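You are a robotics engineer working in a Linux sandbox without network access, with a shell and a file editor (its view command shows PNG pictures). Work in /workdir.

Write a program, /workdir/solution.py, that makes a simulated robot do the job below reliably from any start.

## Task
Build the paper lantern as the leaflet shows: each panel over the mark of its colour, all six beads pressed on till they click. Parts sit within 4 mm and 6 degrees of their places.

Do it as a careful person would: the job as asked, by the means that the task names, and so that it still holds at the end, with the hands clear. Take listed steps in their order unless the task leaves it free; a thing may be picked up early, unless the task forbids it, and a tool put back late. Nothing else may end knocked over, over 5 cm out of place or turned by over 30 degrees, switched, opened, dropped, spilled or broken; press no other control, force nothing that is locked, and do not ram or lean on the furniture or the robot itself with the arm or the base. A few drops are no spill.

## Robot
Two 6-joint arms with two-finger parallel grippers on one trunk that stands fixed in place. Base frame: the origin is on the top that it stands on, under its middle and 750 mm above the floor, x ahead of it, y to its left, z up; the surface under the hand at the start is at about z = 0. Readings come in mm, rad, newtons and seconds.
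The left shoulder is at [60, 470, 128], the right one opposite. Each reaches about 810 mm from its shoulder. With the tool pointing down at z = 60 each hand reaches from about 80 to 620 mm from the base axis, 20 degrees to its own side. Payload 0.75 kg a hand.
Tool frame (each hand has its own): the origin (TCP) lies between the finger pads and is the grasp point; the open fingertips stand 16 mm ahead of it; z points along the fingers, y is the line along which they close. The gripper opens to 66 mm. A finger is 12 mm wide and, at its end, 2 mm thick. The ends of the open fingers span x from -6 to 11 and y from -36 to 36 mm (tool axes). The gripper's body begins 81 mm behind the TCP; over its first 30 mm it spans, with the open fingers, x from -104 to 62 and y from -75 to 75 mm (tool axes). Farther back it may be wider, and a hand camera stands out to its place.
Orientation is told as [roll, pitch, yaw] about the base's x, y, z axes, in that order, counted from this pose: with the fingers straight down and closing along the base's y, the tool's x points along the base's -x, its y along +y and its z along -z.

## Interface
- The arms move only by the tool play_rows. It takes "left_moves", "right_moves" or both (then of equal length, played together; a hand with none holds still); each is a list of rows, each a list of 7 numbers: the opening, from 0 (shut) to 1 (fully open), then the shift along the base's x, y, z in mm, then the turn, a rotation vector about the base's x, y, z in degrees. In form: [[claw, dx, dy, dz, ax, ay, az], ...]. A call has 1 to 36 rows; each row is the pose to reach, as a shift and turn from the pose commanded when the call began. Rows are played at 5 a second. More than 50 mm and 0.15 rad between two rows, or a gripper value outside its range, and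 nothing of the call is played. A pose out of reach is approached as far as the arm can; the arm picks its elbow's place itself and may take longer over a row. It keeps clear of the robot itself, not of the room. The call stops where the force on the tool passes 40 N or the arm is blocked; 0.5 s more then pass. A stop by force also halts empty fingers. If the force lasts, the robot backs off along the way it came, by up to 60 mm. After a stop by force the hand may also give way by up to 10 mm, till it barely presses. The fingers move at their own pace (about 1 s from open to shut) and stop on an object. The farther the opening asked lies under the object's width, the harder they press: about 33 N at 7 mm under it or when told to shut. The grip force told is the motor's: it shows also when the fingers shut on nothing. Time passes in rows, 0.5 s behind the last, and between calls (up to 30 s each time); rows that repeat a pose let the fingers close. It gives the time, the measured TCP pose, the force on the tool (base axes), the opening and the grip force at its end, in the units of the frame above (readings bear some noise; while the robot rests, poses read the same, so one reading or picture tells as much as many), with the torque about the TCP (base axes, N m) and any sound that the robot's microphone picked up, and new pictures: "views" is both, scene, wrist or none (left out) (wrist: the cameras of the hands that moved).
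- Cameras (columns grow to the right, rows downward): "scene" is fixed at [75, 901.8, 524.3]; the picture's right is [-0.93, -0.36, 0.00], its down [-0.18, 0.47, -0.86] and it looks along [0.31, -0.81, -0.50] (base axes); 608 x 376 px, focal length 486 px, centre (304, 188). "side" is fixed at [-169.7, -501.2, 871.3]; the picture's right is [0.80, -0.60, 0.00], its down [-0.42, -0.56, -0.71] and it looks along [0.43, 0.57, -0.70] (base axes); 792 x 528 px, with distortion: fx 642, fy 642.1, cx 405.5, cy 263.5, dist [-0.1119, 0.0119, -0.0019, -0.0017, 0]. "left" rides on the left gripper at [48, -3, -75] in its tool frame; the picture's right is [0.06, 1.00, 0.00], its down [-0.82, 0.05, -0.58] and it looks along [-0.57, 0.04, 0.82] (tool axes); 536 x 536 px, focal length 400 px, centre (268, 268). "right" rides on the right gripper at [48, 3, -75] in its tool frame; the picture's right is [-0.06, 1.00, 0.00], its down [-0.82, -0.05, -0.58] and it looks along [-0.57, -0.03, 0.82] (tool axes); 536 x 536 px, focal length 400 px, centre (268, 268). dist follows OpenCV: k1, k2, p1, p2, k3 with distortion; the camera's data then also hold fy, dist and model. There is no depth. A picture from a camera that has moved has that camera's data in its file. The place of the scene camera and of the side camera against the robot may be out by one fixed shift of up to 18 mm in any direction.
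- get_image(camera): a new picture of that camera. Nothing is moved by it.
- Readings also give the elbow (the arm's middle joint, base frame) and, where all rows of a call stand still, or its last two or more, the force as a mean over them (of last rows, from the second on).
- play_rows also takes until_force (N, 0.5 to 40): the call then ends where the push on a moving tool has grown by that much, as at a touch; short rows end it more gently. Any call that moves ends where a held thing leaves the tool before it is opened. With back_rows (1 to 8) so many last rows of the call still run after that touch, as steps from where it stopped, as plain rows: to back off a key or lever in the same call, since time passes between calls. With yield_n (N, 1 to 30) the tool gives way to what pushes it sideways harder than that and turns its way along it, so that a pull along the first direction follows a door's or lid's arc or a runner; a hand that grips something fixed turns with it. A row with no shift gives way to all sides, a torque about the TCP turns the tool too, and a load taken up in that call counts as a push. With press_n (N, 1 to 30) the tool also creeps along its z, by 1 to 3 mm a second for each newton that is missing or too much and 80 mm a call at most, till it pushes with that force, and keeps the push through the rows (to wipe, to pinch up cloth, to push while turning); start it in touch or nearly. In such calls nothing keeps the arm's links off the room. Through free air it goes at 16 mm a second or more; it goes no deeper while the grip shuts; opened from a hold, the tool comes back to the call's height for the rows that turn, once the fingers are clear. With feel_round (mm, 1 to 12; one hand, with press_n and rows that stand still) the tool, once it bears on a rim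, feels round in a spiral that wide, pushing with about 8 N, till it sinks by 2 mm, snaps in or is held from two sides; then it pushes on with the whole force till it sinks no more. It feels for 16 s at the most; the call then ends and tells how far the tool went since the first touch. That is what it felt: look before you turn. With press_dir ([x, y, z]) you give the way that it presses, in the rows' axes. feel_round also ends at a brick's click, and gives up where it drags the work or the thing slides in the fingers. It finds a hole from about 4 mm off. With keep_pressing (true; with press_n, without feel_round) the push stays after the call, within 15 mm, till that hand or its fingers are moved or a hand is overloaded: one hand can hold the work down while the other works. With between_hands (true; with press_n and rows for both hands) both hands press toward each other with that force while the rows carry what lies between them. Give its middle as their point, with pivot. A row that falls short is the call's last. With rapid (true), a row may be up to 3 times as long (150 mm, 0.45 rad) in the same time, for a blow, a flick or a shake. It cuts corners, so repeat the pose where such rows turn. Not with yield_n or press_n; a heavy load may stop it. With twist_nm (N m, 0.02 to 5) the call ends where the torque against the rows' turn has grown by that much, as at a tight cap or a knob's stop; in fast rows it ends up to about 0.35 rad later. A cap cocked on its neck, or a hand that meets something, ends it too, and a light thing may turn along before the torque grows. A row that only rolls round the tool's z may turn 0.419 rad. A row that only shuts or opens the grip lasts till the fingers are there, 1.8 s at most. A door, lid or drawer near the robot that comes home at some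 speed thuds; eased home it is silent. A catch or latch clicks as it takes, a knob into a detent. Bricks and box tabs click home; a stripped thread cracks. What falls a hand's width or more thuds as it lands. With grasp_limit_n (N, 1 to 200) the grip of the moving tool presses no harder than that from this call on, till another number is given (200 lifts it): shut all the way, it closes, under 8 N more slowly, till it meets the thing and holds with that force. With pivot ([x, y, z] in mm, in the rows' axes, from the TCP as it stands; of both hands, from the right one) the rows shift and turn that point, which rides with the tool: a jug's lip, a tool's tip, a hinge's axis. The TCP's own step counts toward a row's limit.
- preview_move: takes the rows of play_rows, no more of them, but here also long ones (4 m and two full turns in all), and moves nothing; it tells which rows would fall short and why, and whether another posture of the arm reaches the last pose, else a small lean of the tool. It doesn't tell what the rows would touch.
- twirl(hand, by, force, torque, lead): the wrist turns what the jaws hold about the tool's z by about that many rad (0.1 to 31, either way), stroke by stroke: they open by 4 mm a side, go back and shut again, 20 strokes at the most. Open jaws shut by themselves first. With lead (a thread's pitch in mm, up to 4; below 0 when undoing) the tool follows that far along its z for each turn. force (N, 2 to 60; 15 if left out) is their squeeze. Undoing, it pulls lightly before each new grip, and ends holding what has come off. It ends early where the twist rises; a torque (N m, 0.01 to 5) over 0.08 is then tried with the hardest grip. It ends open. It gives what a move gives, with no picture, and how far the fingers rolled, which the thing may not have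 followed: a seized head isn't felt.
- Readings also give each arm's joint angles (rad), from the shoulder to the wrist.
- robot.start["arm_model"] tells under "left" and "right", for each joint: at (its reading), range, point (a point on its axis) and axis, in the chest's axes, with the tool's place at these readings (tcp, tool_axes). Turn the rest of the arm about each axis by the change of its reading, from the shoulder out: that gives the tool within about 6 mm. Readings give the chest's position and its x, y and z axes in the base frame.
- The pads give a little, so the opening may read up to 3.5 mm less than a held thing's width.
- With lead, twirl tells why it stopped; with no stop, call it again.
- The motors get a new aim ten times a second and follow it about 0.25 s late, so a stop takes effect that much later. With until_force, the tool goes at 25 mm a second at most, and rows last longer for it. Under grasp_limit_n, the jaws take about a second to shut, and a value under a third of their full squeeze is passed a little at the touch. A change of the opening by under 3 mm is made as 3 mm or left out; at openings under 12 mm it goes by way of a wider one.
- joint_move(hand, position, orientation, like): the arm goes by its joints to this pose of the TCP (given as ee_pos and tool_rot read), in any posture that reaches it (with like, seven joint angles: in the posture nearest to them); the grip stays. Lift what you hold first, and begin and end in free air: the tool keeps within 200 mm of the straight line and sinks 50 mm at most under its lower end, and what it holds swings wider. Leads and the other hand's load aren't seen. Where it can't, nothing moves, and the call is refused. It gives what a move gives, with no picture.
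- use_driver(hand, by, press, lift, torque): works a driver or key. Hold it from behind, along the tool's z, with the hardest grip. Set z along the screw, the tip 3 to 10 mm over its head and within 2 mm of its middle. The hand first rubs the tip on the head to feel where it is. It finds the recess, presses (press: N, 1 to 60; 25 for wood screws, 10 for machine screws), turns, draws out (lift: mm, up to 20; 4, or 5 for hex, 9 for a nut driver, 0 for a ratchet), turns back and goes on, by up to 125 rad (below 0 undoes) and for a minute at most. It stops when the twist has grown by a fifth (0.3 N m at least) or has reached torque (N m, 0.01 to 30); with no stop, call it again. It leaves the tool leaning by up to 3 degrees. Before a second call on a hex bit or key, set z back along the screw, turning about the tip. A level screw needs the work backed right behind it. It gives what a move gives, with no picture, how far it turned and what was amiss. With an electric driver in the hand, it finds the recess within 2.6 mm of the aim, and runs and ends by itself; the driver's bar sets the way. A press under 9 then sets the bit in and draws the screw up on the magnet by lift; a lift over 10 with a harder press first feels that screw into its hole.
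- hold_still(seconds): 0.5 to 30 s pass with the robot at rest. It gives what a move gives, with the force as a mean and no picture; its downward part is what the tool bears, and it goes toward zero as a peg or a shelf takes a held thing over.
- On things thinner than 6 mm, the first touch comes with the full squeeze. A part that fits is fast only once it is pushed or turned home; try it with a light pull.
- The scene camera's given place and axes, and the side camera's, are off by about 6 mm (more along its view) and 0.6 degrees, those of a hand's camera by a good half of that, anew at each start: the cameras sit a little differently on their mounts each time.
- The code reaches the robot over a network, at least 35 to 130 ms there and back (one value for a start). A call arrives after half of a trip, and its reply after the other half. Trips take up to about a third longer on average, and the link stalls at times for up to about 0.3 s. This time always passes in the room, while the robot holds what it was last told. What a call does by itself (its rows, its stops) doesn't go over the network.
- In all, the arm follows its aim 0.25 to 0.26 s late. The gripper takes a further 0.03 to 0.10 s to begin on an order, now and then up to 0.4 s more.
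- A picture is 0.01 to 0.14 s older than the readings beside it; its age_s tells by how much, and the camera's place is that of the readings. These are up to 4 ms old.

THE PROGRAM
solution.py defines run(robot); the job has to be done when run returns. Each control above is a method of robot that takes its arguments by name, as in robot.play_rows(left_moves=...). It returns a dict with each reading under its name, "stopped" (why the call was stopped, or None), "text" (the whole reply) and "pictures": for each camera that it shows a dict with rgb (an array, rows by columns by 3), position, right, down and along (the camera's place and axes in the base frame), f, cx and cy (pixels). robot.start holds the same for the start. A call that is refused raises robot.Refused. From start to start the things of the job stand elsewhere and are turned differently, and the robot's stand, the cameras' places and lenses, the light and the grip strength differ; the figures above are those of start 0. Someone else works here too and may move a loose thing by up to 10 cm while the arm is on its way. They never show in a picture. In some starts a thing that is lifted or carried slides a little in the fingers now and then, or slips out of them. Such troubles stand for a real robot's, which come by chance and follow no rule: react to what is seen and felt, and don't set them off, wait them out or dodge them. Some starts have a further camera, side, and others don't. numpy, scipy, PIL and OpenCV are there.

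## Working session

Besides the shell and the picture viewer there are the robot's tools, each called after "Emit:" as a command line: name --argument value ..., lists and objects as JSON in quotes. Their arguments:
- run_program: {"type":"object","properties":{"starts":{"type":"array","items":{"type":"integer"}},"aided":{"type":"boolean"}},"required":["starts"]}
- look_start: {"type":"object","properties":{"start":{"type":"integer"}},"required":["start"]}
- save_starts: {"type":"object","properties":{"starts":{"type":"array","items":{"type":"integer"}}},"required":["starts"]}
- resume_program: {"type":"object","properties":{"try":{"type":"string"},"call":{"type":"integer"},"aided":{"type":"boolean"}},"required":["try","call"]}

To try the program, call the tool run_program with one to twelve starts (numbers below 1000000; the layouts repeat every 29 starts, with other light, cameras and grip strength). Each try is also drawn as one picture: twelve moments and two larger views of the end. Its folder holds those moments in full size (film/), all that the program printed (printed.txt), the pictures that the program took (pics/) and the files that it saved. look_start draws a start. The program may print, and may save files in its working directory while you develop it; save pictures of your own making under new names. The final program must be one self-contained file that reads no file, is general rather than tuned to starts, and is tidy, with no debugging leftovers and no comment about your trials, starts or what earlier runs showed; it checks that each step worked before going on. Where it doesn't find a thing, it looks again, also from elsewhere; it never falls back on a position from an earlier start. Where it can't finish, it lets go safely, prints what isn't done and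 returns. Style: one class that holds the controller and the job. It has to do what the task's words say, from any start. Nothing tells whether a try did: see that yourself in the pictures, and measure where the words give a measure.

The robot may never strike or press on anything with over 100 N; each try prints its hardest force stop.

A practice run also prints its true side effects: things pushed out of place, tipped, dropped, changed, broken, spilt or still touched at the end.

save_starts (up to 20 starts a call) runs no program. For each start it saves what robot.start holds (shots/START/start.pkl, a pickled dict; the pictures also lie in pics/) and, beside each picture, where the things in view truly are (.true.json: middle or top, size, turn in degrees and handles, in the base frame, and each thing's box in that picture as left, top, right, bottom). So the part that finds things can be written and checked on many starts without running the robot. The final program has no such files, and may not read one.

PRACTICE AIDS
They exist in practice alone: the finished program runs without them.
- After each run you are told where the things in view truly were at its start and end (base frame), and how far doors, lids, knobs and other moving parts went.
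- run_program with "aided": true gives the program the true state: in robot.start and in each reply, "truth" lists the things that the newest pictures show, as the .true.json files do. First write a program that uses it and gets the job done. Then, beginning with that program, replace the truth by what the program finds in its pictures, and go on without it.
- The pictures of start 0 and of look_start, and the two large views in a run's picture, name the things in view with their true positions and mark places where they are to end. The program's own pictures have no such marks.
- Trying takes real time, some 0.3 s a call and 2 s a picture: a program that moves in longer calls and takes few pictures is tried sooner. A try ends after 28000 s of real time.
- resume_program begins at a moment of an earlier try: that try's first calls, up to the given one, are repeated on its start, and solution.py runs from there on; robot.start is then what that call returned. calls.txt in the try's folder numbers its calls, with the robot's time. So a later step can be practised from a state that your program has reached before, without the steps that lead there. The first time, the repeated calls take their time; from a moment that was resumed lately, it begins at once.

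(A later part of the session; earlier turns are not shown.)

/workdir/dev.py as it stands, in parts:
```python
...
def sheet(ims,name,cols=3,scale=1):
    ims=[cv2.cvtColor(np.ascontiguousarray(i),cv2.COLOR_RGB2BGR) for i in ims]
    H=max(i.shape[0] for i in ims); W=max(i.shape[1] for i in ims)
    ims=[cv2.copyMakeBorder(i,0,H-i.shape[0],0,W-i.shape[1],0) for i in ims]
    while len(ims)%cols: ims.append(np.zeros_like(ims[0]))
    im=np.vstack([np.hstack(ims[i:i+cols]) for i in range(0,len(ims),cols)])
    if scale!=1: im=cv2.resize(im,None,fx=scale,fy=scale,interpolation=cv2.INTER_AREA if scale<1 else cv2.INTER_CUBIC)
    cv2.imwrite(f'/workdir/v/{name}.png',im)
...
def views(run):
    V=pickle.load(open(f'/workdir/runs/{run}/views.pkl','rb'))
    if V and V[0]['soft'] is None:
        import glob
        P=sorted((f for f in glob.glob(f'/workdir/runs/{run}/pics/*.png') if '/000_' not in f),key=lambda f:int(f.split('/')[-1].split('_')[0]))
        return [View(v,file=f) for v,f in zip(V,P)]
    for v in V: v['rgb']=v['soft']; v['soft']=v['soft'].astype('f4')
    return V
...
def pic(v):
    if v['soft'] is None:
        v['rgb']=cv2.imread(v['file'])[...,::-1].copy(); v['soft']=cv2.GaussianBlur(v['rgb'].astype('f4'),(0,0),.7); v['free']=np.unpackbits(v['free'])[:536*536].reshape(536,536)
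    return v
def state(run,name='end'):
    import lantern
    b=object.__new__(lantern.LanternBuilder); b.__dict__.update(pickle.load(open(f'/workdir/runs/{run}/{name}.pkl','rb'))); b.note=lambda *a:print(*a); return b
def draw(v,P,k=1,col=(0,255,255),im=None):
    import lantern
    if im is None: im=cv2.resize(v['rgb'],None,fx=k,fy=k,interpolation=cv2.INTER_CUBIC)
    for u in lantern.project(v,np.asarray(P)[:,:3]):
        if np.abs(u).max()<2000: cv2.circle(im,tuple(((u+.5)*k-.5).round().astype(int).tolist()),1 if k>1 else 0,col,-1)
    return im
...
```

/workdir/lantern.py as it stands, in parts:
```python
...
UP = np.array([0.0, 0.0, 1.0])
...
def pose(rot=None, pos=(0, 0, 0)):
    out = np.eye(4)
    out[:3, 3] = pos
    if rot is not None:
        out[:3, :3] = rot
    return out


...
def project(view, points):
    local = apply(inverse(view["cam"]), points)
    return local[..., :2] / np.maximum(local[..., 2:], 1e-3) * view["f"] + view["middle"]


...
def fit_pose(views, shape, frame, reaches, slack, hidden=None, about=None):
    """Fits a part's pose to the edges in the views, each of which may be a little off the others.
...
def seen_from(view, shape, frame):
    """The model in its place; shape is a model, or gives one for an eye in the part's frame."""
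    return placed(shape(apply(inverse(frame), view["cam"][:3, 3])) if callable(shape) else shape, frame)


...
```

```bash
cd /workdir; cat src/d_find.py src/e_hand.py
```

```text
    # ------------------------------------------------------------ finding the parts

    def park(self, arm):
        side = np.sign(self.shoulder(arm)[1])
        self.go(arm, tool_pose((300, 400 * side, 300), 0.0))

    def start_up(self):
        """Raises the hands and learns where their cameras ride."""
        for arm in self.arms:
            self.send(arm, [arm.command] * 2)
            self.look(arm)
        self.park(self.right)
        self.park(self.left)

    def survey_base(self):
        """Finds the base, and calibrates both arms on it."""
        for middle in ((260, 160, 20), (300, 60, 20), (300, 280, 20), (380, 160, 20)):
            if any(self.sight_base(view) for view in self.see(self.left, middle, (400, 0, 15))):
                break
        else:
            raise RuntimeError("base not found")
        self.floors["middle"] = 30.0
        looks = ((self.left, ((260, 0, 5), (250, 60, 25, 40), (250, 70, 20, -30), (300, 0, 45), (250, -60, 25, 30),
                              (260, -70, 15, -50), (210, 0, 10))),
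                 (self.right, ((300, 0, 45), (330, -25, 45, 40), (330, 25, 45, -40))))
        for arm, arm_looks in looks:
            seen = sum(self.sight_base(view) for look in arm_looks
                       for view in self.see(arm, apply(self.base.frame, 20 * UP), look))
            self.park(arm)
            if seen <= len(arm_looks) / 2:
                raise RuntimeError(f"the {arm.name} camera does not see the base")
        self.calibrated = True

    def survey_posts(self):
        """Finds the posts that stand in their cups."""
        self.forget(self.loose("post"))
        wanted = 6 - len(self.seated("post"))
        middle = np.array([430, self.base.frame[1, 3] + 265, BOARD_TOP])
        self.floors["left"] = 175.0
        views = self.see(self.left, middle + 72 * UP, (340, 0, 35), (330, 45, 35), (330, -45, 35))
        guesses = scan(views, functools.partial(outline, SHAPES["post"], spacing=8), pose(None, middle), (100, 160))
        fits = [fit_pose(views, post_model, frame, (4, 2), (0.02, 0.02, 0.001, 9, 9, 3)) for _, frame in guesses[:14]]
        for fit in sorted(fits, key=lambda fit: -fit.share):
            posts = self.loose("post")
            if len(posts) < wanted and fit.share > 0.3 and all(apart(fit.frame, post.frame) > 30 for post in posts):
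                self.add_part("post", fit.frame)
                self.forget([cup for cup in self.loose("cup") if apart(cup.frame, fit.frame) < 30])
                self.add_part("cup", pose(None, (*fit.frame[:2, 3], BOARD_TOP)))
        if len(self.loose("post")) == wanted:
            self.floors["left"] = 85.0

    def survey_board(self):
        """Finds the board and the places near it that look like the candle and the beads."""
        self.forget(self.loose("candle") + self.loose("bead"))
        self.floors["left"] = 85.0
        middle = np.array([320, self.base.frame[1, 3] + 270, 0])
        views = [view for x, y, turn in ((-70, -110, 30), (-50, 10, 0), (-70, 150, -30), (50, 100, 0), (50, -90, 0))
                 for view in self.see(self.left, middle + (x, y, 10), (330, turn, 12, 0, 0.2))]
        guesses = [scan(views, MODELS["board"][::3], yawed(turn, middle + (20, 0, 0)), (60, 80), 3.0)[0]
                   for turn in (-0.07, -0.035, 0, 0.035, 0.07)]
        fit = self.fit(self.board, views, max(guesses, key=lambda guess: guess[0])[1], (8, 4, 2),
                       (1e-4, 1e-4, 0.1, 20, 20, 0.1), MODELS["board"])
        if fit.share < 0.3:
            raise RuntimeError("board not found")
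        self.board = self.board or self.add_part("board", fit.frame)
        self.board.frame = fit.frame
        for kind, wanted, radius, height in (("candle", 1, 19, 35), ("bead", 6, 9, 14)):
            wanted -= len(self.seated(kind))
            for _, spot in spots(views, kind, middle + height * UP, (220, 260), radius, self.hidden)[:wanted]:
                self.add_part(kind, pose(None, spot - KINDS[kind].middle * UP))
        self.floors["left"] = 30.0

    def identify(self, part):
        """Looks closely at a candle or a bead for how it stands or lies; False if none is there."""
        is_bead, kind = part.kind == "bead", KINDS[part.kind]
        spot, near = apply(part.frame, kind.middle * UP), 150 if is_bead else 200
        views = self.see(self.left, spot, (near, 0, 12), (near, -60, 42), (near, 60, 42))
        spot = meeting(views, part.kind, spot, kind.width / 2)
        axes = tipped_axes((1.5, 10), (2.2, 8), (2.8, 3)) if is_bead else tipped_axes((0.26, 4), (1.57, 12))
        fits = [self.fit(part, views, pointing(axis, spot - kind.middle * axis), (12, 8, 5, 3, 2, 2),
                         (0.3, 0.3, 0.3, 9, 9, 9)) for axis in axes]
        fit = max(fits, key=lambda fit: fit.share + is_bead * 0.2 * hole_evidence(views, fit.frame))
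        if is_bead and tilt_of(fit.frame) < 14:
            fit = self.fit(part, views, pose(None, fit.frame[:3, 3]), (4, 2, 2), (1e-4, 1e-4, 1e-4, 9, 9, 9))
        part.frame = pointing(fit.frame[:3, 2], fit.frame[:3, 3])
        return fit.share > 0.4

    def survey_roof(self):
        """Finds the roof with the right hand's camera."""
        arm, seen = self.right, 0
        middle = self.roof.frame[:3, 3] if self.roof else np.array([225, self.base.frame[1, 3] - 310, BOARD_TOP])
        for look in ((380, 0, 12), (270, 0, 5), (270, 60, 20, 40), (270, -50, 25, -30), (270, -60, 15, 40),
                     (280, 10, 40)):
            if any(self.sight_roof(view, middle) for view in self.see(arm, middle + ROOF_THICK * UP, look)):
                middle, seen = self.roof.frame[:3, 3], seen + 1
        if seen < 3:
            raise RuntimeError("roof not found")

    def survey_panels(self):
        """Finds the panels that stand in their racks."""
        self.forget(self.loose("panel") + self.loose("rack"))
        middle = np.array([428, self.base.frame[1, 3] - 290, BOARD_TOP])
        views = self.see(self.right, middle + 140 * UP, (250, 0, 25), (250, -45, 30), (250, 40, 30), (200, 0, 10))
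        for frame, colour in find_panels(views, middle, (100, 140)):
            known = [panel for panel in self.parts if panel.kind == "panel"]
            if sum(panel.colour == colour for panel in known) < 2 and all(apart(frame, panel.frame) > 35
                                                                          for panel in known):
                self.add_part("panel", frame, colour)
                self.add_part("rack", frame)
        for panel in self.loose("panel"):
            panel.frame = self.fit(panel, views, None, (4, 2), (0.03, 0.03, 0.1, 4, 4, 1)).frame
        self.floors["right"] = 60.0 if len(self.loose("panel") + self.seated("panel")) == 6 else 175.0

    # ------------------------------------------------------------ choosing grasps

    def fitness(self, arm, frames, part):
        """How good these poses of the open hand are: their room, of which the body wants more than the
        fingertips, less a little for a twisted wrist. Also gives their postures, the last first."""
        room, path, spread = np.inf, [None], KINDS[part.kind].spread
        for frame in frames:
            q = self.posture(arm, frame, path[-1]) if frame[2, 2] < -0.2 else None
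            if q is None:
                return -np.inf, None
            room = np.minimum(room, self.room(arm, self.balls(arm, q, spread, False), (part,)))
            if room.min() < 1:
                return -np.inf, None
            path.append(q)
        room -= np.r_[np.clip(-hand_balls(round(spread))[:, 2] / 10, 0, 8), np.full(8, 8)]
        return -3 * np.log(np.exp(-room / 3).sum() + 0.02) - abs(q[3]) - abs(q[5]), path[:0:-1]

    def ranked(self, arm, part, options, poses):
        """Yields the fitness and the option for those whose poses the hand can take, the best first."""
        rated = [(*self.fitness(arm, poses(option), part), option) for option in options]
        for score, path, option in sorted(rated, key=lambda item: -item[0]):
            if path and self.allowed(arm, path, KINDS[part.kind].spread):
                yield score, option

    def best_seat(self, arm, part, hold, seats):
        """The fitness and the pose of the best of these seats for a part that is held so."""
        above = KINDS[part.kind].above
        rises = np.linspace(0, above, int(above / 20) + 1)
        return next(self.ranked(arm, part, seats, lambda seat: [raised(seat @ inverse(hold), rise) for rise in rises]),
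                    (-np.inf, None))

    def plan(self, arm, part, holds, seats, turns=ALL_ROUND):
        """The fitness and the pose, in the part's frame, of the best grasp that fits one of the seats.

        holds are (cost, the tool's pose in the part's frame); each may be turned about the part's z."""
        best_score, best = -np.inf, None
        for cost, hold in sorted(holds, key=lambda item: item[0]):
            if 8 - cost < best_score:
                break
            grasps = self.ranked(arm, part, [yawed(turn) @ hold for turn in turns],
                                 lambda grasp: [backed(part.frame @ grasp, back) for back in (0, 20, 50)])
            for score, grasp in itertools.islice(grasps, 3):
                if score - cost < best_score:
                    break
                if seats is not None:
                    score = min(score, self.best_seat(arm, part, inverse(grasp), seats)[0])
                if score - cost > best_score:
                    best_score, best = score - cost, grasp
        return best_score, best

    # ------------------------------------------------------------ taking and placing

    def take(self, arm, part, grasp, hover, lift):
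        """Looks at the part once more, grips it and lifts it."""
        if grasp is None:
            raise RuntimeError(f"no room to take the {part.kind}")
        kind = KINDS[part.kind]
        arm.claw = kind.spread / OPENING
        self.go(arm, backed(part.frame @ grasp, hover))
        fit = self.fit(part, [self.look(arm)], slack=(0.02, 0.02, 0.01, 6, 6, 0.5))
        if fit.share < 0.35:
            raise RuntimeError(f"the {part.kind} is not where it was")
        part.frame = fit.frame
        self.close_on(arm, part, part.frame @ grasp)
        self.slide(arm, raised(self.tool(arm), lift), step=10.0)

    def close_on(self, arm, part, tool):
        """Brings the open fingers around a part and grips it."""
        self.settle(arm, backed(tool, 16), tool[:3, 2], within=1.1)
        arrived = self.slide(arm, tool, step=6.0, touching=True) and apart(self.tool(arm), tool) < 6
        if not arrived or abs(self.grip(arm, 0) + 1.5 - KINDS[part.kind].width) > 3.5:
            self.grip(arm, KINDS[part.kind].spread)
            self.slide(arm, backed(tool, 45))
            raise RuntimeError(f"the fingers missed the {part.kind}")
        miss = apply(inverse(tool), self.tool(arm)[:3, 3])
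        arm.held, arm.hold = part, shifted(inverse(tool) @ part.frame, -miss * (1, 0, 1))

    def check_hold(self, arm, views):
        """Measures how the part sits in the fingers, between which it may have slid."""
        part, tips = arm.held, backed(self.tool(arm), -12)
        fits = [self.fit(part, views, shifted(part.frame, tips[:3, :3] @ slide), (14, 8, 4, 2),
                         (0.03, 0.06, 0.03, 4, 1, 4), about=tips)
                for slide in ((0, 0, 0), (4, 0, 0), (-4, 0, 0), (0, 0, 4), (0, 0, -4))]
        fit = max(fits, key=lambda fit: fit.good * (1 - apart(fit.frame, part.frame) / 100))
        arm.hold, part.frame = inverse(self.tool(arm)) @ fit.frame, fit.frame

    def register(self, view):
        """How far the lantern lies in this view from where it is thought to be."""
        landmark = (self.seated("roof") or [self.base])[0]
        pixels = view["f"] / apart(view["cam"], landmark.frame)
        fit = self.fit(landmark, [view], None, (max(4 * pixels, 5), max(2 * pixels, 3), 3, 2),
                       (1e-4, 1e-4, 0.01, 3, 3, 0.7))
        if fit.looked > 80 and fit.share < 0.25:
            raise RuntimeError("the lantern is not where it was")
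        return fit.frame @ inverse(landmark.frame) if fit.good > 30 else np.eye(4)

    def aim(self, arm, *looks):
        """Measures where the lantern and the held part are, with these looks of the other hand too."""
        target = raised(arm.held.frame, -70 if arm.held is self.roof else 0)[:3, 3]
        others, own = self.see(self.other(arm), target, *looks), self.look(arm)
        self.move_lantern(self.register(own) @ self.base.frame)
        for view in others:
            view["cam"] = inverse(self.register(view)) @ view["cam"]
        self.check_hold(arm, [own] + others)

    def lower(self, arm, seat):
        """Lowers what is held to its seat; False if it catches."""
        tool, engage = seat @ inverse(arm.hold), KINDS[arm.held.kind].engage
        self.settle(arm, raised(tool, engage + 4), -UP, arm.hold[:3, 3], within=0.8)
        for height in sorted({max(engage - 8, -1.5), -1.5}, reverse=True):
            moved = self.slide(arm, raised(tool, height), step=5.0, touching=True)
            if not moved or arm.held.frame[2, 3] - seat[2, 3] > max(height, 0) + 4:
                self.slide(arm, raised(tool, engage + 15))
                return False
        return True

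    def put(self, arm, seats, *looks):
        """Sets what is held on the best of these seats on the base, and gives that seat."""
        part, kind = arm.held, KINDS[arm.held.kind]
        seat = self.best_seat(arm, part, arm.hold, self.on_base(seats))[1]
        if seat is None:
            raise RuntimeError(f"no room to place the {part.kind}")
        self.go(arm, raised(seat @ inverse(arm.hold), kind.above))
        if kind.above > kind.engage + 40:
            self.slide(arm, raised(seat @ inverse(arm.hold), kind.engage + 25))
        seat = inverse(self.base.frame) @ seat
        for _ in range(3):
            self.aim(arm, *looks)
            if self.lower(arm, self.base.frame @ seat):
                return seat
        self.slide(arm, raised(self.base.frame @ seat @ inverse(arm.hold), kind.above))
        raise RuntimeError(f"the {part.kind} does not go on")

    def push(self, arm, force):
        """Presses straight down with this force and lets up again."""
        torque = self.chain(arm, arm.q)[1][3:].T @ -UP
        rest = arm.q + arm.sag
        self.send(arm, [rest + torque * force * share / STIFFNESS + np.sign(torque) * BAND * min(1, 3 * share)
                        for share in (0.2, 0.4, 0.6, 0.8, 1, 1, 1)])
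        self.send(arm, self.swing(arm, arm.command, arm.q + arm.sag, 10.0) + [arm.q + arm.sag])
        arm.lead = np.zeros(6)

    def release(self, arm, way):
        """Opens the fingers and draws them off."""
        part, tool = arm.held, self.tool(arm)
        arm.held = None
        self.grip(arm, KINDS[part.kind].spread)
        self.slide(arm, shifted(tool, way), step=12.0)

    def leave(self, arm, seat):
        """Lets go of a part that is on its seat."""
        part = arm.held
        part.seat, part.frame = seat, self.base.frame @ seat
        self.release(arm, max(55, KINDS[part.kind].above) * UP)

    # ------------------------------------------------------------ parts that lie awkwardly

    def spare_seats(self, part, lying):
        """Poses for a part at the clearest place on the board; lying, it can be stood up from there."""
        places = apply(self.board.frame, list(itertools.product(range(-125, 126, 25), range(-80, 81, 20), [BOARD_TOP])))
        room = np.min([distance(other.shape, other.frame, places + 12 * UP) for other in self.parts
                       if other is not part and other is not self.board], 0)
        reach = np.linalg.norm(places[:, :2] - self.shoulder(self.left)[:2], axis=1)
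        place, kind = places[np.argmax(np.minimum(room, 70) - np.abs(reach - 320) / 6)], KINDS[part.kind]
        if not lying:
            return [yawed(turn, place) for turn in ALL_ROUND]
        tipped = pose(rotation((0, np.pi / 2, 0)), (-kind.middle, 0, kind.width / 2))
        again = backed(tool_pose(kind.middle * UP, 0, np.radians(50)), 12)
        seats = self.ranked(self.left, part, [yawed(turn, place) @ tipped for turn in ALL_ROUND],
                            lambda seat: [backed(seat @ again, back) for back in (0, 50)])
        return [seat @ yawed(roll) for _, seat in itertools.islice(seats, 6) for roll in ALL_ROUND]

    def set_down(self, arm, seats):
        """Puts what is held on the board and lets go."""
        part = arm.held
        seat = self.best_seat(arm, part, arm.hold, seats)[1]
        if seat is None:
            raise RuntimeError(f"no room to set the {part.kind} down")
        self.go(arm, raised(seat @ inverse(arm.hold), 35))
        self.check_hold(arm, [self.look(arm)])
        tool = seat @ inverse(arm.hold)
        self.settle(arm, raised(tool, 10), -UP, within=2.5)
        self.slide(arm, raised(tool, -2), step=4.0, touching=True)
        part.frame = seat
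        self.release(arm, -45 * tool[:3, 2])

    def rearrange(self, part):
        """Moves a bead or the candle to a clear place: upright if that can be done at once, else lying."""
        kind = KINDS[part.kind]
        middle, depth = kind.middle * UP, 12.5 if part.kind == "bead" else 6
        across = [(abs(lean) / 20, backed(tool_pose(middle, 0, np.radians(lean)), depth))
                  for lean in range(-130, 131, 10)]
        endwise = [(8, backed(pose(rotation((side, 0, 0)), middle) @ tool_pose((0, 0, 0), 0), depth))
                   for side in (-np.pi / 2, np.pi / 2) if part.kind == "bead"]
        for lying in (False, True):
            seats = self.spare_seats(part, lying)
            grasp = self.plan(self.left, part, across + endwise * lying, seats)[1]
            if grasp is not None:
                break
        self.take(self.left, part, grasp, 45, 35)
        self.set_down(self.left, seats)

    def take_upright(self, part, holds, seats, hover):
        """Takes a bead or the candle for one of the seats, after rearranging it if need be."""
        for _ in range(5):
            if not self.identify(part):
                raise RuntimeError(f"the {part.kind} is not where it was")
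            score, grasp = self.plan(self.left, part, holds, seats) if tilt_of(part.frame) < 25 else (-np.inf, None)
            if grasp is not None:
                return self.take(self.left, part, grasp, hover, 35)
            self.rearrange(part)
        raise RuntimeError(f"the {part.kind} does not stand up")
```

```bash
cd /workdir; cat src/f_job.py src/z_tail.py devrun.py dev.py tr.py
```

```text
    # ------------------------------------------------------------ the steps

    def on_base(self, seats):
        return [self.base.frame @ seat for seat in seats]

    def vacant(self, kind, places):
        """Of these places on the base, the one without such a part that is farthest from the left shoulder."""
        taken = [part.seat[:2, 3] for part in self.seated(kind)]
        places = [place for place in places if all(np.linalg.norm(place[:2] - spot) > 25 for spot in taken)]
        return max(places, key=lambda place: np.linalg.norm(apply(self.base.frame, place) - self.shoulder(self.left)))

    def find(self, kind, survey, colour=None):
        """The loose parts of a kind, the nearest to the base first; looks for them if none is known."""
        for look in (False, True):
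            if look:
                survey()
            parts = [part for part in self.loose(kind) if part.colour == colour]
            if parts:
                return sorted(parts, key=lambda part: apart(part.frame, self.base.frame))
        raise RuntimeError(f"no {kind} found")

    def set_post(self):
        arm = self.left
        hole = self.vacant("post", [POST_CIRCLE * level(k * np.pi / 3) + HOLE_FLOOR * UP for k in range(6)])
        seats = [yawed(turn, hole) for turn in ALL_ROUND]
        if not arm.held:
            post = self.find("post", self.survey_posts)[0]
            holds = [(abs(lean) / 2, tool_pose(136 * UP, 0, np.radians(lean))) for lean in (0, 10, 20)]
            self.take(arm, post, self.plan(arm, post, holds, self.on_base(seats))[1], 60, 45)
        self.leave(arm, self.put(arm, seats))

    def set_candle(self):
        arm = self.left
        seats = [yawed(turn, BASE_TOP * UP) for turn in np.radians(np.arange(0, 360, 5))]
        if not arm.held:
            holds = [(cost, tool_pose(46 * UP, 0, np.radians(lean))) for cost, lean in ((0, 22), (1, 30), (2, -15))]
            self.take_upright(self.find("candle", self.survey_board)[0], holds, self.on_base(seats), 60)
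        self.leave(arm, self.put(arm, seats))

    def set_roof(self):
        seats = [yawed(k * np.pi / 3, (HOLE_FLOOR + POST_SHOULDER) * UP) for k in range(6)]
        if not self.left.held and not self.right.held:
            self.park(self.left)
            self.survey_roof()
            self.survey_panels()
            self.park(self.right)
            holds = [(lean / 4, tool_pose(37 * UP, 0, np.radians(lean))) for lean in range(0, 70, 10)]
            plans = [(*self.plan(arm, self.roof, holds, self.on_base(seats)), arm) for arm in self.arms]
            _, grasp, arm = max(plans, key=lambda plan: plan[0])
            self.take(arm, self.roof, grasp, 70, 40)
        arm = self.left if self.left.held else self.right
        self.leave(arm, self.put(arm, seats, (350, -20, 55), (350, 25, 55)))
        self.park(self.right)
        views = self.see(self.left, self.roof.frame[:3, 3], (230, -40, 25), (230, 40, 25))
        fit = self.fit(self.roof, views, None, (7, 4, 2), (0.05, 0.05, 0.02, 3, 3, 9))
        self.roof.seat, self.roof.frame = inverse(self.base.frame) @ fit.frame, fit.frame

    def set_bead(self):
        arm = self.left
        pin = self.vacant("bead", [apply(self.roof.seat, POST_CIRCLE * level(k * np.pi / 3) + ROOF_THICK * UP)
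                                   for k in range(6)])
        seats = [yawed(turn, pin) for turn in ALL_ROUND]
        if not arm.held:
            holds = [(abs(lean) / 4, backed(tool_pose(5 * UP, 0, np.radians(lean)), 16)) for lean in (0, 10, 20, -10, -20)]
            self.take_upright(self.find("bead", self.survey_board)[0], holds, self.on_base(seats), 45)
        self.heard = ""
        seat = self.put(arm, seats)
        for force in (14, 21, 28, 35):
            if "snap" not in self.heard:
                self.push(arm, force)
        self.leave(arm, seat)
        if "snap" not in self.heard:
            raise RuntimeError("the bead has not clicked")

    def set_panel(self):
        colour = ("red", "yellow", "green")[len(self.seated("panel")) // 2]
        place = self.vacant("panel", [SLOT_APOTHEM * level(side_angle(side)) for side in range(6)
                                      if self.colours[side] == colour])
        if not self.left.held:
            self.park(self.left)
            if not self.right.held:
                self.take_panel(self.find("panel", self.survey_panels, colour))
            self.hand_over()
        self.insert_panel(np.arctan2(place[1], place[0]))

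    # ------------------------------------------------------------ panels

    @staticmethod
    def tab_grasp(offset, lean, roll):
        """A hand on a panel's tab, this far along it and leaning out over the nearer end."""
        return backed(tool_pose((0, offset, 143), -np.sign(offset) * np.pi / 2, np.radians(lean), roll), 16)

    def take_panel(self, panels):
        """Takes one of these panels with the right hand, by one end of its tab."""
        arm, grasp = self.right, self.tab_grasp(-21, 50, np.pi)
        plans = [(self.plan(arm, panel, [(0, grasp)], None, (turn,))[0], panel, turn)
                 for panel in panels for turn in (0, np.pi)]
        score, panel, turn = max(plans, key=lambda plan: plan[0])
        panel.frame = panel.frame @ yawed(turn)
        self.take(arm, panel, grasp if score > -np.inf else None, 50, 40)

    def hand_over(self):
        """Passes the panel from the right hand to the left."""
        giver, taker, panel = self.right, self.left, self.right.held
        grasp, best, best_score = self.tab_grasp(12, 15, 0.0), None, -np.inf
        for x, y, z, turn, roll in itertools.product((150, 200, 250), (-110, -60, -10, 40), (290, 330),
                                                     (-0.4, -0.2, 0, 0.2, 0.4), (0, -0.3, -0.6)):
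            frame = yawed(turn, (x, y, z)) @ pose(rotation((roll, 0, 0))) @ pose(None, -145 * UP)
            postures = [self.posture(giver, frame @ inverse(giver.hold), spare=2.0),
                        self.posture(taker, frame @ grasp, spare=2.0)]
            if all(q is not None for q in postures):
                room = min(self.clearances(giver, postures[0]).min(),
                           self.room(taker, self.balls(taker, postures[1])).min(), 35)
                score = room + 10 * min(q[2] for q in postures) - 5 * sum(abs(q[3]) for q in postures)
                if score > best_score:
                    best, best_score = frame, score
        if best is None:
            raise RuntimeError("no room to pass the panel over")
        self.go(giver, best @ inverse(giver.hold))
        taker.claw = KINDS["panel"].spread / OPENING
        self.go(taker, backed(panel.frame @ grasp, 55))
        fit = self.fit(panel, [self.look(taker)], None, (12, 7, 4, 2), (0.04, 0.02, 0.02, 4, 4, 3))
        if fit.share < 0.3:
            raise RuntimeError("the left camera does not see the panel")
        giver.hold, panel.frame = inverse(self.tool(giver)) @ fit.frame, fit.frame
        self.close_on(taker, panel, fit.frame @ grasp)
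        self.release(giver, -60 * self.tool(giver)[:3, 2])

    def way_in(self, angle, flip, lean):
        """A panel's poses from over a slot to its seat: a corner first, and leaning out of its plane at first."""
        slot = (self.roof.frame @ yawed(angle - np.round(yaw_of(self.roof.seat) * 3 / np.pi) * np.pi / 3)
                @ yawed(flip, (SLOT_APOTHEM, 0, ROOF_THICK)))
        return [slot @ pose(rotation((0, np.radians(lean) * max(1 - depth / 90, 0), 0)))
                @ pose(rotation((-np.radians(tip), 0, 0)), (0, along, -depth))
                for depth, along, tip in ((-42, -2.5, 6), (-18, -2.5, 6), (-9, -2.5, 6), (0, -2.5, 6), (0, 1.5, 6),
                                          (7, 1, 5), (16, 0, 2), (40, 0, 0), (65, 0, 0), (90, 0, 0), (120, 0, 0),
                                          (137, 0, 0))]

    def glide(self, arm, frames, step):
        """Takes what is held through these poses, in touch with things; False if it stays behind."""
        path = [arm.q]
        for frame in frames:
            more = self.line(arm, frame @ inverse(arm.hold), path[-1], step)
            if more is None:
                raise RuntimeError("out of reach")
            path += more
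        return self.follow(arm, path[1:], touching=True) and arm.held.frame[2, 3] - frames[-1][2, 3] < 4.5

    def insert_panel(self, angle):
        """Slides the panel down through the roof's slot at this angle into the base's."""
        arm, panel = self.left, self.left.held
        scores = {(flip, lean): self.fitness(arm, [frame @ inverse(arm.hold) for frame in way[:1] + way[6:-1]],
                                             panel)[0] - abs(lean) / 3
                  for flip in (0, np.pi) for lean in range(-16, 17, 4) for way in [self.way_in(angle, flip, lean)]}
        manner = max(scores, key=scores.get)
        self.go(arm, self.way_in(angle, *manner)[0] @ inverse(arm.hold))
        for _ in range(3):
            self.slide(arm, self.way_in(angle, *manner)[1] @ inverse(arm.hold))
            self.aim(arm, (300, 0, 55))
            way = self.way_in(angle, *manner)
            self.settle(arm, way[2] @ inverse(arm.hold), -way[2][:3, 2], arm.hold[:3, 3], within=0.8)
            if self.glide(arm, way[3:7], 2.5):
                break
        else:
            self.slide(arm, way[0] @ inverse(arm.hold))
            raise RuntimeError("the panel does not enter the roof")
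        self.glide(arm, way[7:-1], 10.0)
        for across in (0, 3, -3, 6, -6):
            if self.glide(arm, [way[-2] @ pose(None, (across, 0, 0)), way[-1] @ pose(None, (across, 0, 0))], 5.0):
                return self.leave(arm, inverse(self.base.frame) @ way[-1])
        self.glide(arm, way[-3::-1], 10.0)
        raise RuntimeError("the panel does not enter the base")

    # ------------------------------------------------------------ the job

    def missing(self):
        """The steps of the leaflet that are not done yet, in their order."""
        steps = (("post", 6, self.set_post), ("candle", 1, self.set_candle), ("roof", 1, self.set_roof),
                 ("bead", 6, self.set_bead), ("panel", 6, self.set_panel))
        return [(kind, step) for kind, count, step in steps if len(self.seated(kind)) < count]

    def recover(self, kind):
        """After a failed step: raises the hands, and doubts where the parts of that kind and the base are."""
        for arm in self.arms:
            if arm.held and arm.opening < KINDS[arm.held.kind].width - 7:
                arm.held = None
            if self.tool(arm)[2, 3] < 220:
                path = self.line(arm, raised(self.tool(arm), 60))
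                if path and self.clearances(arm, path[-1])[0] > 10:
                    self.follow(arm, path)
        kept = (self.left.held, self.right.held, self.roof)
        self.forget([part for part in self.loose(kind) if all(part is not other for other in kept)])
        if self.calibrated:
            seen = any(self.sight_base(view) for arm in self.arms for slant in (55, 20)
                       for view in self.see(arm, apply(self.base.frame, 20 * UP), (330, 0, slant)))
            self.park(self.right)
            if not seen:
                raise RuntimeError("base not found")

    def build(self):
        failures = 0
        while self.missing() and failures < 4:
            kind, step = self.missing()[0]
            try:
                if failures:
                    self.recover(kind)
                if not self.calibrated:
                    self.start_up()
                    self.survey_base()
                step()
                failures = 0
            except (RuntimeError, self.robot.Refused) as trouble:
                failures += 1
                self.report(trouble)
        for arm in self.arms:
            self.park(arm)
        print("Not done:" if self.missing() else "The lantern is built.", *(kind for kind, _ in self.missing()))

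    def report(self, trouble):
        print("Trouble:", trouble)


def run(robot):
    LanternBuilder(robot).build()
"""dev wrapper: logging + checkpoints"""
import pickle, numpy as np, time, traceback, shutil
import lantern
from lantern import *
np.set_printoptions(suppress=True,linewidth=170,precision=2)
class Spy:
    def __init__(s,r): s._r=r; s.start=r.start; s.Refused=r.Refused; s.calls=0; s.truth=r.start.get('truth'); s.events=[]
    def __getattr__(s,n):
        f=getattr(s._r,n)
        def g(**k):
            s.calls+=1; o=f(**k)
            if o.get('truth'): s.truth=o['truth']
            extra=[l for l in o['text'].split('\n') if not l.startswith(('left_','right_','time','chest','taken','pictures')) and 'joints allow' not in l]
            if n!='preview_move' and (o.get('stopped') or extra): s.events.append((s.calls,o.get('stopped'),extra)); s.say('EVT',s.calls,o.get('time'),o.get('stopped'),extra)
            return o
        return g
    def say(s,*a):
        with open('dbg.txt','a') as f: print(*a,file=f)
class Dev(LanternBuilder):
    def __init__(s,robot,state=None):
        shutil.copy('/workdir/lantern.py','lantern_used.py')
        r=Spy(robot); s.views=[]
        if state is None and robot.start['time']>0:
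            import glob,os
            for f in sorted(glob.glob('/workdir/runs/*/*.pkl'),reverse=True):
                if os.path.basename(f) in('views.pkl','log.pkl') or f<'/workdir/runs/014': continue
                d=pickle.load(open(f,'rb'))['reply']
                if abs(d['time']-robot.start['time'])<1.2 and np.allclose(d['left_ee_pos'],robot.start['left_ee_pos'],atol=2.5) and np.allclose(d['right_ee_pos'],robot.start['right_ee_pos'],atol=2.5): state=f[14:]; break
            assert state,'no checkpoint'
        if state is None: super().__init__(r)
        else:
            s.__dict__.update(pickle.load(open('/workdir/runs/'+state,'rb'))); s.robot=r; r.calls=s.calls0; s.views=[]; s.read(robot.start)
            s.random=np.random.default_rng(0); s.heard=s.__dict__.get('heard',''); s.colours=s.colours and tuple(s.colours)
            for p in s.parts: p.shape=SHAPES[p.kind]
    def note(s,*a): s.robot.say(f"[{s.robot.calls} t{s.reply['time']:.0f} v{len(s.views)}]",*[np.round(x,2) if isinstance(x,(float,np.ndarray,np.floating)) else x for x in a])
    def look(s,arm):
        v=super().look(arm); w=dict(v); w['arm']=None; w['hand']=arm.name; w['soft']=None; w['free']=np.packbits(v['free']); w['truth']=s.robot.truth; w['call']=s.robot.calls; w['tool']=s.tool(arm); w['opening']=arm.opening; w['parts']=[(p.kind,p.frame) for p in s.parts]; w['held']=[(a.held.kind,s.tool(a)@a.hold) for a in s.arms if a.held]; s.views.append(w); v['n']=len(s.views)-1; return v
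    quiet=False
    def fit(s,part,views,frame=None,*a,**k):
        f=super().fit(part,views,frame,*a,**k)
        if part is not None and not s.quiet:
            g=gap(part.frame,f.frame); s.note('  fit',part.kind,len(views),'share %.2f good %.0f'%(f.share,f.good),np.degrees(g[:3]).round(1),g[3:].round(1))
        return f
    def hush(s,name,*a,**k):
        q=s.quiet; s.quiet=True
        try: return getattr(LanternBuilder,name)(s,*a,**k)
        finally: s.quiet=q
    def identify(s,part,*a,**k):
        r=s.hush('identify',part,*a,**k); s.note('identify',part.kind,r,part.frame[:3,3].round(1),'tilt %.0f'%tilt_of(part.frame)); return r
    def sight_base(s,v): r=s.hush('sight_base',v); return r or s.note('NO BASE')
    def sight_roof(s,v,*a): r=s.hush('sight_roof',v,*a); return r or s.note('NO ROOF')
    def settle(s,arm,*a,**k):
        c=s.robot.calls; m=super().settle(arm,*a,**k); s.note('  settle %.2f in %d'%(m,s.robot.calls-c)); return m
    def slide(s,arm,target,*a,**k):
        r=super().slide(arm,target,*a,**k)
        if k.get('touching'): s.note('  slide lag',(s.tool(arm)-target)[:3,3].round(1),s.reply[arm.name+'_ft_force'],'open',arm.opening)
        return r
    def glide(s,arm,tools,*a,**k):
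        r=super().glide(arm,tools,*a,**k); s.note('  glide',r,(s.tool(arm)-tools[-1])[:3,3].round(1),s.reply[arm.name+'_ft_force'],'open',arm.opening); return r
    def push(s,arm,force): super().push(arm,force); s.note('  push',force,(inverse(s.roof.frame)@arm.held.frame)[:3,3].round(1) if arm.held else s.tool(arm)[:3,3],s.reply[arm.name+'_ft_force'],'open',arm.opening)
    def grip(s,arm,w,**k):
        r=super().grip(arm,w,**k); s.note('  grip',arm.name,w,'->',r,s.reply[arm.name+'_grasp_force']); return r
    def plan(s,arm,part,*a,**k):
        t=time.process_time(); r=super().plan(arm,part,*a,**k); s.note('plan',arm.name,part.kind,part.frame[:3,3].round(),'score %.1f'%r[0],'lean',r[1] is not None and round(180-tilt_of(r[1])),'cpu %.1f'%(time.process_time()-t)); return r
    def report(s,trouble): s.note('TROUBLE',trouble,where(traceback.format_exc())); print('Trouble',s.robot.calls,trouble); s.mark('t%d'%s.robot.calls)
    def missing(s):
        n=sum(p.seat is not None for p in s.parts)
        if n!=s.__dict__.get('done',-1): s.done=n; s.mark('s%02d'%n); pickle.dump(s.views,open('views.pkl','wb'))
        return super().missing()
    def check_hold(s,arm,views):
        old=arm.hold; fits=[]; f0=s.fit
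        s.fit=lambda *a,**k:(fits.append(LanternBuilder.fit(s,*a,**k)),fits[-1])[1]
        try: super().check_hold(arm,views)
        finally: del s.fit
        f=[f for f in fits if f.frame is arm.held.frame][0]; d=arm.hold@inverse(old)
        s.note('  hold',arm.held.kind,len(views),'share %.2f good %.0f'%(f.share,f.good),np.degrees(rotvec(d)).round(1),(apply(d,(0,0,12))-(0,0,12)).round(1),'open',arm.opening)
    def truth(s,name): return [t for t in s.robot.truth or [] if name in t['name']]
    def mark(s,name):
        s.calls0=s.robot.calls; s.note('CHECKPOINT',name)
        pickle.dump({k:v for k,v in s.__dict__.items() if k not in('robot','views')},open(name+'.pkl','wb'))
    def finish(s):
        s.mark('end'); pickle.dump(s.views,open('views.pkl','wb'))
def where(tb): return ' < '.join(reversed([l.split(' in ')[-1].strip()+':'+l.split('line ')[1].split(',')[0] for l in tb.split('\n') if l.startswith('  File') and 'devrun' not in l]))
def main(robot,f=lambda b:b.build(),state=None):
    b=Dev(robot,state)
    try: f(b)
    except Exception: tb=traceback.format_exc(); print(tb[-120:]); b.note(' < '.join(reversed([l.split(' in ')[-1].strip()+':'+l.split('line ')[1].split(',')[0] for l in tb.split('\n') if l.startswith('  File')])),tb.split('\n')[-2])
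    finally: b.finish()
import cv2, numpy as np, pickle
from scipy.spatial.transform import Rotation as Rot
R0=np.diag([-1.,1,-1])
def RR(rpy): return Rot.from_euler('xyz',rpy).as_matrix()@R0
def load(run): return pickle.load(open(f'/workdir/runs/{run}/log.pkl','rb'))
def shots(L):
    out=[]; last=None
    for n,h,o in L:
        if n in('move','start'): last=o
        else: out.append((n,h,o['pictures'][h],last))
    return out
def sheet(ims,name,cols=3,scale=1):
    ims=[cv2.cvtColor(np.ascontiguousarray(i),cv2.COLOR_RGB2BGR) for i in ims]
    H=max(i.shape[0] for i in ims); W=max(i.shape[1] for i in ims)
    ims=[cv2.copyMakeBorder(i,0,H-i.shape[0],0,W-i.shape[1],0) for i in ims]
    while len(ims)%cols: ims.append(np.zeros_like(ims[0]))
    im=np.vstack([np.hstack(ims[i:i+cols]) for i in range(0,len(ims),cols)])
    if scale!=1: im=cv2.resize(im,None,fx=scale,fy=scale,interpolation=cv2.INTER_AREA if scale<1 else cv2.INTER_CUBIC)
    cv2.imwrite(f'/workdir/v/{name}.png',im)
import sys; sys.path.insert(0,'/workdir')
np.set_printoptions(suppress=True,linewidth=170,precision=2)
def views(run):
    V=pickle.load(open(f'/workdir/runs/{run}/views.pkl','rb'))
    if V and V[0]['soft'] is None:
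        import glob
        P=sorted((f for f in glob.glob(f'/workdir/runs/{run}/pics/*.png') if '/000_' not in f),key=lambda f:int(f.split('/')[-1].split('_')[0]))
        return [View(v,file=f) for v,f in zip(V,P)]
    for v in V: v['rgb']=v['soft']; v['soft']=v['soft'].astype('f4')
    return V
def View(v,file): v['file']=file; return v
def pic(v):
    if v['soft'] is None:
        v['rgb']=cv2.imread(v['file'])[...,::-1].copy(); v['soft']=cv2.GaussianBlur(v['rgb'].astype('f4'),(0,0),.7); v['free']=np.unpackbits(v['free'])[:536*536].reshape(536,536)
    return v
def state(run,name='end'):
    import lantern
    b=object.__new__(lantern.LanternBuilder); b.__dict__.update(pickle.load(open(f'/workdir/runs/{run}/{name}.pkl','rb'))); b.note=lambda *a:print(*a); return b
def draw(v,P,k=1,col=(0,255,255),im=None):
    import lantern
    if im is None: im=cv2.resize(v['rgb'],None,fx=k,fy=k,interpolation=cv2.INTER_CUBIC)
    for u in lantern.project(v,np.asarray(P)[:,:3]):
        if np.abs(u).max()<2000: cv2.circle(im,tuple(((u+.5)*k-.5).round().astype(int).tolist()),1 if k>1 else 0,col,-1)
    return im
def rectify(v,origin,ex,ey,xr,yr,k=8,grid=5):
    import lantern
    xs=np.arange(xr[0],xr[1],1/k); ys=np.arange(yr[1],yr[0],-1/k)
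    P=np.array(origin)+xs[None,:,None]*np.array(ex)+ys[:,None,None]*np.array(ey)
    u=lantern.project(v,P).astype('f4'); im=cv2.remap(v['rgb'],u[...,0],u[...,1],cv2.INTER_CUBIC)
    if grid:
        for x in range(int(np.ceil(xr[0]/grid))*grid,int(xr[1]),grid):
            for y in range(int(np.ceil(yr[0]/grid))*grid,int(yr[1]),grid):
                cv2.circle(im,(int((x-xr[0])*k),int((yr[1]-y)*k)),1 if (x%(2*grid) or y%(2*grid)) else 2,(0,0,255),-1)
        for y in range(int(np.ceil(yr[0]/grid/2))*grid*2,int(yr[1]),grid*2): cv2.putText(im,str(y),(0,int((yr[1]-y)*k)),0,.4,(0,255,255))
        for x in range(int(np.ceil(xr[0]/grid/2))*grid*2,int(xr[1]),grid*2): cv2.putText(im,str(x),(int((x-xr[0])*k),10),0,.4,(0,255,255))
    return im
def tri(*obs):
    import lantern
    rs=[(v['cam'][:3,3],lantern.sight(v,u)) for v,u in obs]
    return np.linalg.solve(sum(np.eye(3)-np.outer(r,r) for p,r in rs),sum((np.eye(3)-np.outer(r,r))@p for p,r in rs))
"""tr.py run [from to]: changes of the true poses along the views"""
from dev import *
V=views(sys.argv[1]); lo,hi=map(int,sys.argv[2:4]) if len(sys.argv)>2 else (0,9999)
seen=[]
for k,v in enumerate(V):
    out=[]
    for t in v['truth'] or []:
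        c=np.array(t['centre']); n=t['name'].split()[-1]; key=(n,c,t.get('tilt',0))
        if not any(n==a and np.abs(c-b).max()<1.5 and abs(key[2]-e)<2 for a,b,e in seen):
            seen.append(key)
            if not any(h[0]==n and np.linalg.norm(h[1][:2,3]-c[:2])<25 for h in v['held']) and k>0: out.append(f"{n} {c.astype(int).tolist()} t{key[2]}")
    if out and lo<=v['call']<=hi: print(k,v['call'],v['hand'][0],'; '.join(out))
```

View /workdir/start0/pics/000_side.png

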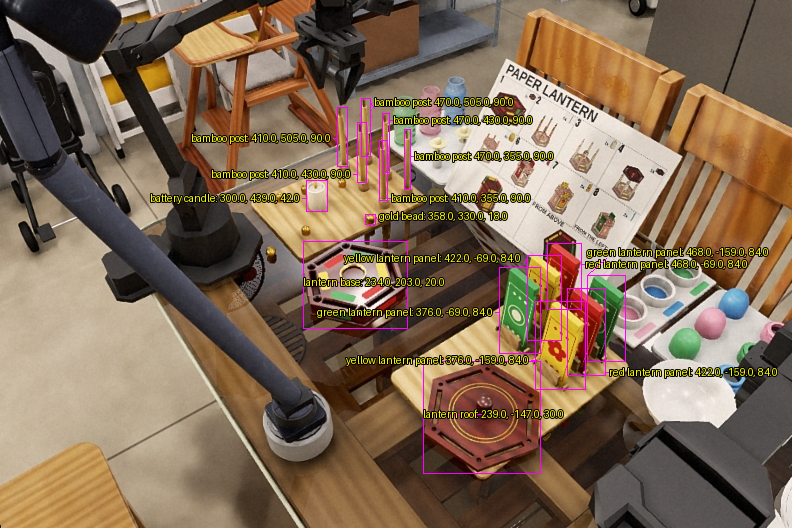

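```bash
cd /workdir; ls runs/027_start1 | head -50; ls runs/027_start1/film; nproc; free -g
```

```text
calls.txt
dbg.txt
end.pkl
film
film.png
lantern_used.py
pics
printed.txt
s00.pkl
s01.pkl
s02.pkl
s03.pkl
s04.pkl
s05.pkl
s06.pkl
s07.pkl
s08.pkl
s09.pkl
s10.pkl
s11.pkl
s12.pkl
s13.pkl
s14.pkl
s15.pkl
s16.pkl
s17.pkl
s18.pkl
s19.pkl
s20.pkl
solution.py
t486.pkl
views.pkl
00_0s.png
01_41s.png
02_85s.png
03_130s.png
04_195s.png
05_274s.png
06_393s.png
07_548s.png
08_760s.png
09_891s.png
10_1047s.png
11_1198s.png
2
               total        used        free      shared  buff/cache   available
Mem:               3           0           3           0           0           3
Swap:              0           0           0
```

```bash
cd /workdir; grep -n "identify\|TROUBLE" runs/027_start1/dbg.txt | cut -c1-150; echo; grep -n "identify\|TROUBLE" runs/027_start2/dbg.txt | cut -c1-150 | head -12; python3 tr.py 027_start1 150 520 | cut -c1-200 | head -20
```

```text
74:[144 t266 v36] identify candle True [335.8 548.9   5.7] tilt 15
111:[216 t419 v57] identify bead True [248.5 343.9   7.5] tilt 0
137:[252 t472 v62] identify bead True [198.  433.1   7.8] tilt 0
210:[333 t527 v67] identify bead True [250.1 443.7   7.7] tilt 0
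234:[368 t580 v72] identify bead True [360.2 462.9   7.7] tilt 0
257:[399 t629 v77] identify bead True [200.4 502.1   7.8] tilt 0
331:[486 t692 v82] identify bead False [234.8 560.4  -0.3] tilt 0
332:[486 t692 v82] TROUBLE the bead is not where it was take_upright:1447 < set_bead:1518 < build:1663
339:[510 t732 v91] identify bead True [235.3 560.7  -0.9] tilt 0

77:[149 t258 v34] TROUBLE stopped on the way (None) travel:929 < look_at:1007 < <genexpr>:1024 < see:1024 < identify:1204 < take_upright:1446 < set_ca
85:[174 t292 v43] identify candle False [218.6 423.6  19.5] tilt 2
86:[174 t292 v43] TROUBLE the candle is not where it was take_upright:1447 < set_candle:1490 < build:1663
94:[199 t330 v52] identify candle False [219.1 423.6  18.9] tilt 1
95:[199 t330 v52] TROUBLE the candle is not where it was take_upright:1447 < set_candle:1490 < build:1663
103:[225 t371 v61] identify candle True [219.3 423.5   8.5] tilt 0
154:[312 t523 v82] identify bead True [276.  342.6   7.7] tilt 0
173:[339 t572 v87] identify bead True [214.9 328.8   7.4] tilt 0
193:[370 t628 v92] identify bead True [314.2 454.6   7.8] tilt 0
211:[399 t675 v96] TROUBLE the bead does not go on put:1372 < set_bead:1520 < build:1663
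228:[426 t712 v102] TROUBLE the bead does not go on put:1372 < set_bead:1520 < build:1663
245:[451 t746 v108] TROUBLE the bead does not go on put:1372 < set_bead:1520 < build:1663
38 164 r candle [232, 126, 66] t0
52 206 l roof [232, 126, 174] t0
69 364 l bead [312, 123, 170] t1
74 388 l bead [314, 124, 170] t0
```

```bash
cd /workdir; cat > t10.py <<'E'
from dev import *
import lantern
from lantern import *
ims=[]
for run,idx,c in (('027_start1',(79,80,81),(234.8,560.4,9)),('027_start2',(40,41,42),(219,423.5,35))):
    V=views(run)
    for k in idx:
        v=pic(V[k]); u=project(v,np.array(c,float)).astype(int); r=60 if c[2]<20 else 110
        im=cv2.copyMakeBorder(v['rgb'],r,r,r,r,0)[u[1]:u[1]+2*r,u[0]:u[0]+2*r]
        ims.append(cv2.resize(im,(330,330),interpolation=cv2.INTER_CUBIC))
sheet(ims,'a')
E
python3 t10.py
```

```text
(no output)
```

View /workdir/v/a.png

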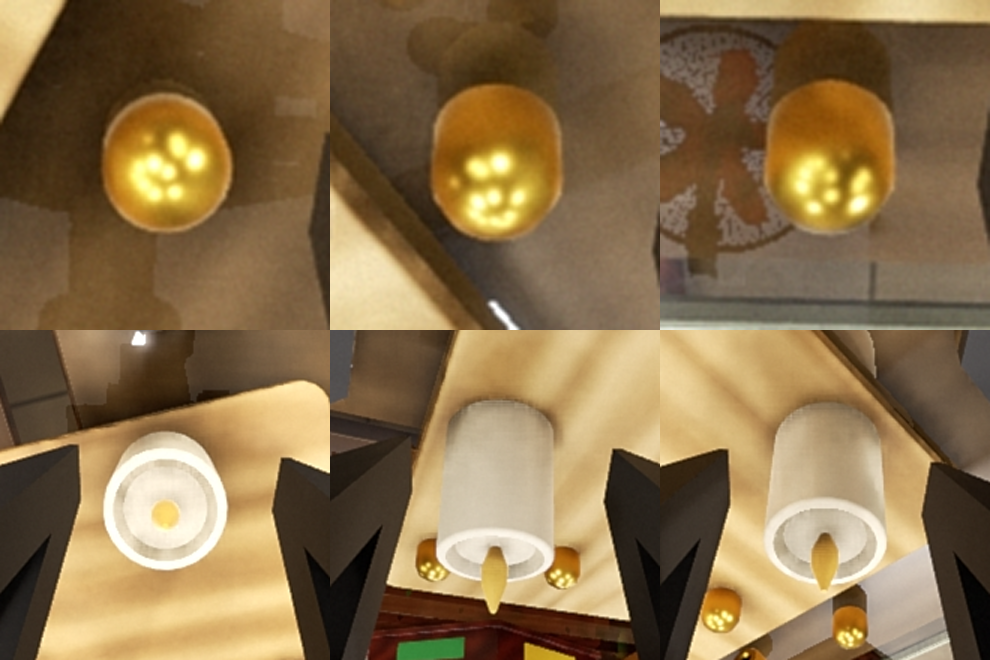

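```bash
cd /workdir; cat > t10.py <<'E'
from dev import *
import lantern
from lantern import *
V=views('027_start1'); b=state('027_start1','s13'); ims=[]
for idx in ((79,80,81),(88,89,90),(74,75,76),(54,55,56)):
    vs=[pic(V[k]) for k in idx]
    c={79:(234.8,560.4,-.3),88:(235.3,560.7,-.9),74:(200.4,502.1,7.8),54:(248.5,343.9,7.5)}[idx[0]]
    f=fit_pose(vs,bead_model,pose(None,c),(4,2,2),(1e-4,1e-4,1e-4,9,9,9)); print(f.share,f.good,f.looked,f.frame[:3,3],[round(fit_pose([v],bead_model,f.frame,(4,2,2),(1e-4,1e-4,1e-4,9,9,9)).share,2) for v in vs])
    for v in vs:
        u=project(v,f.frame[:3,3]+9*UP).astype(int); k=4; r=40
        im=draw(v,seen_from(v,bead_model,f.frame),k,(0,0,255))
        ims.append(im[(u[1]-r)*k:(u[1]+r)*k,(u[0]-r)*k:(u[0]+r)*k])
sheet(ims[:3]+ims[6:9],'a')
E
python3 t10.py
```

```text
0.3863353833184771 71.08571053059978 184 [234.59 560.27  -0.16] [np.float64(0.84), np.float64(0.71), np.float64(0.74)]
0.47382331447202025 87.18348986285173 184 [235.37 560.73  -0.9 ] [np.float64(0.92), np.float64(0.63), np.float64(0.69)]
0.6716127966881227 114.17417543698086 170 [200.42 502.11   7.67] [np.float64(0.64), np.float64(0.82), np.float64(0.75)]
0.6481156925600484 119.25328743104892 184 [248.5  343.94   7.54] [np.float64(0.67), np.float64(0.7), np.float64(0.79)]
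```

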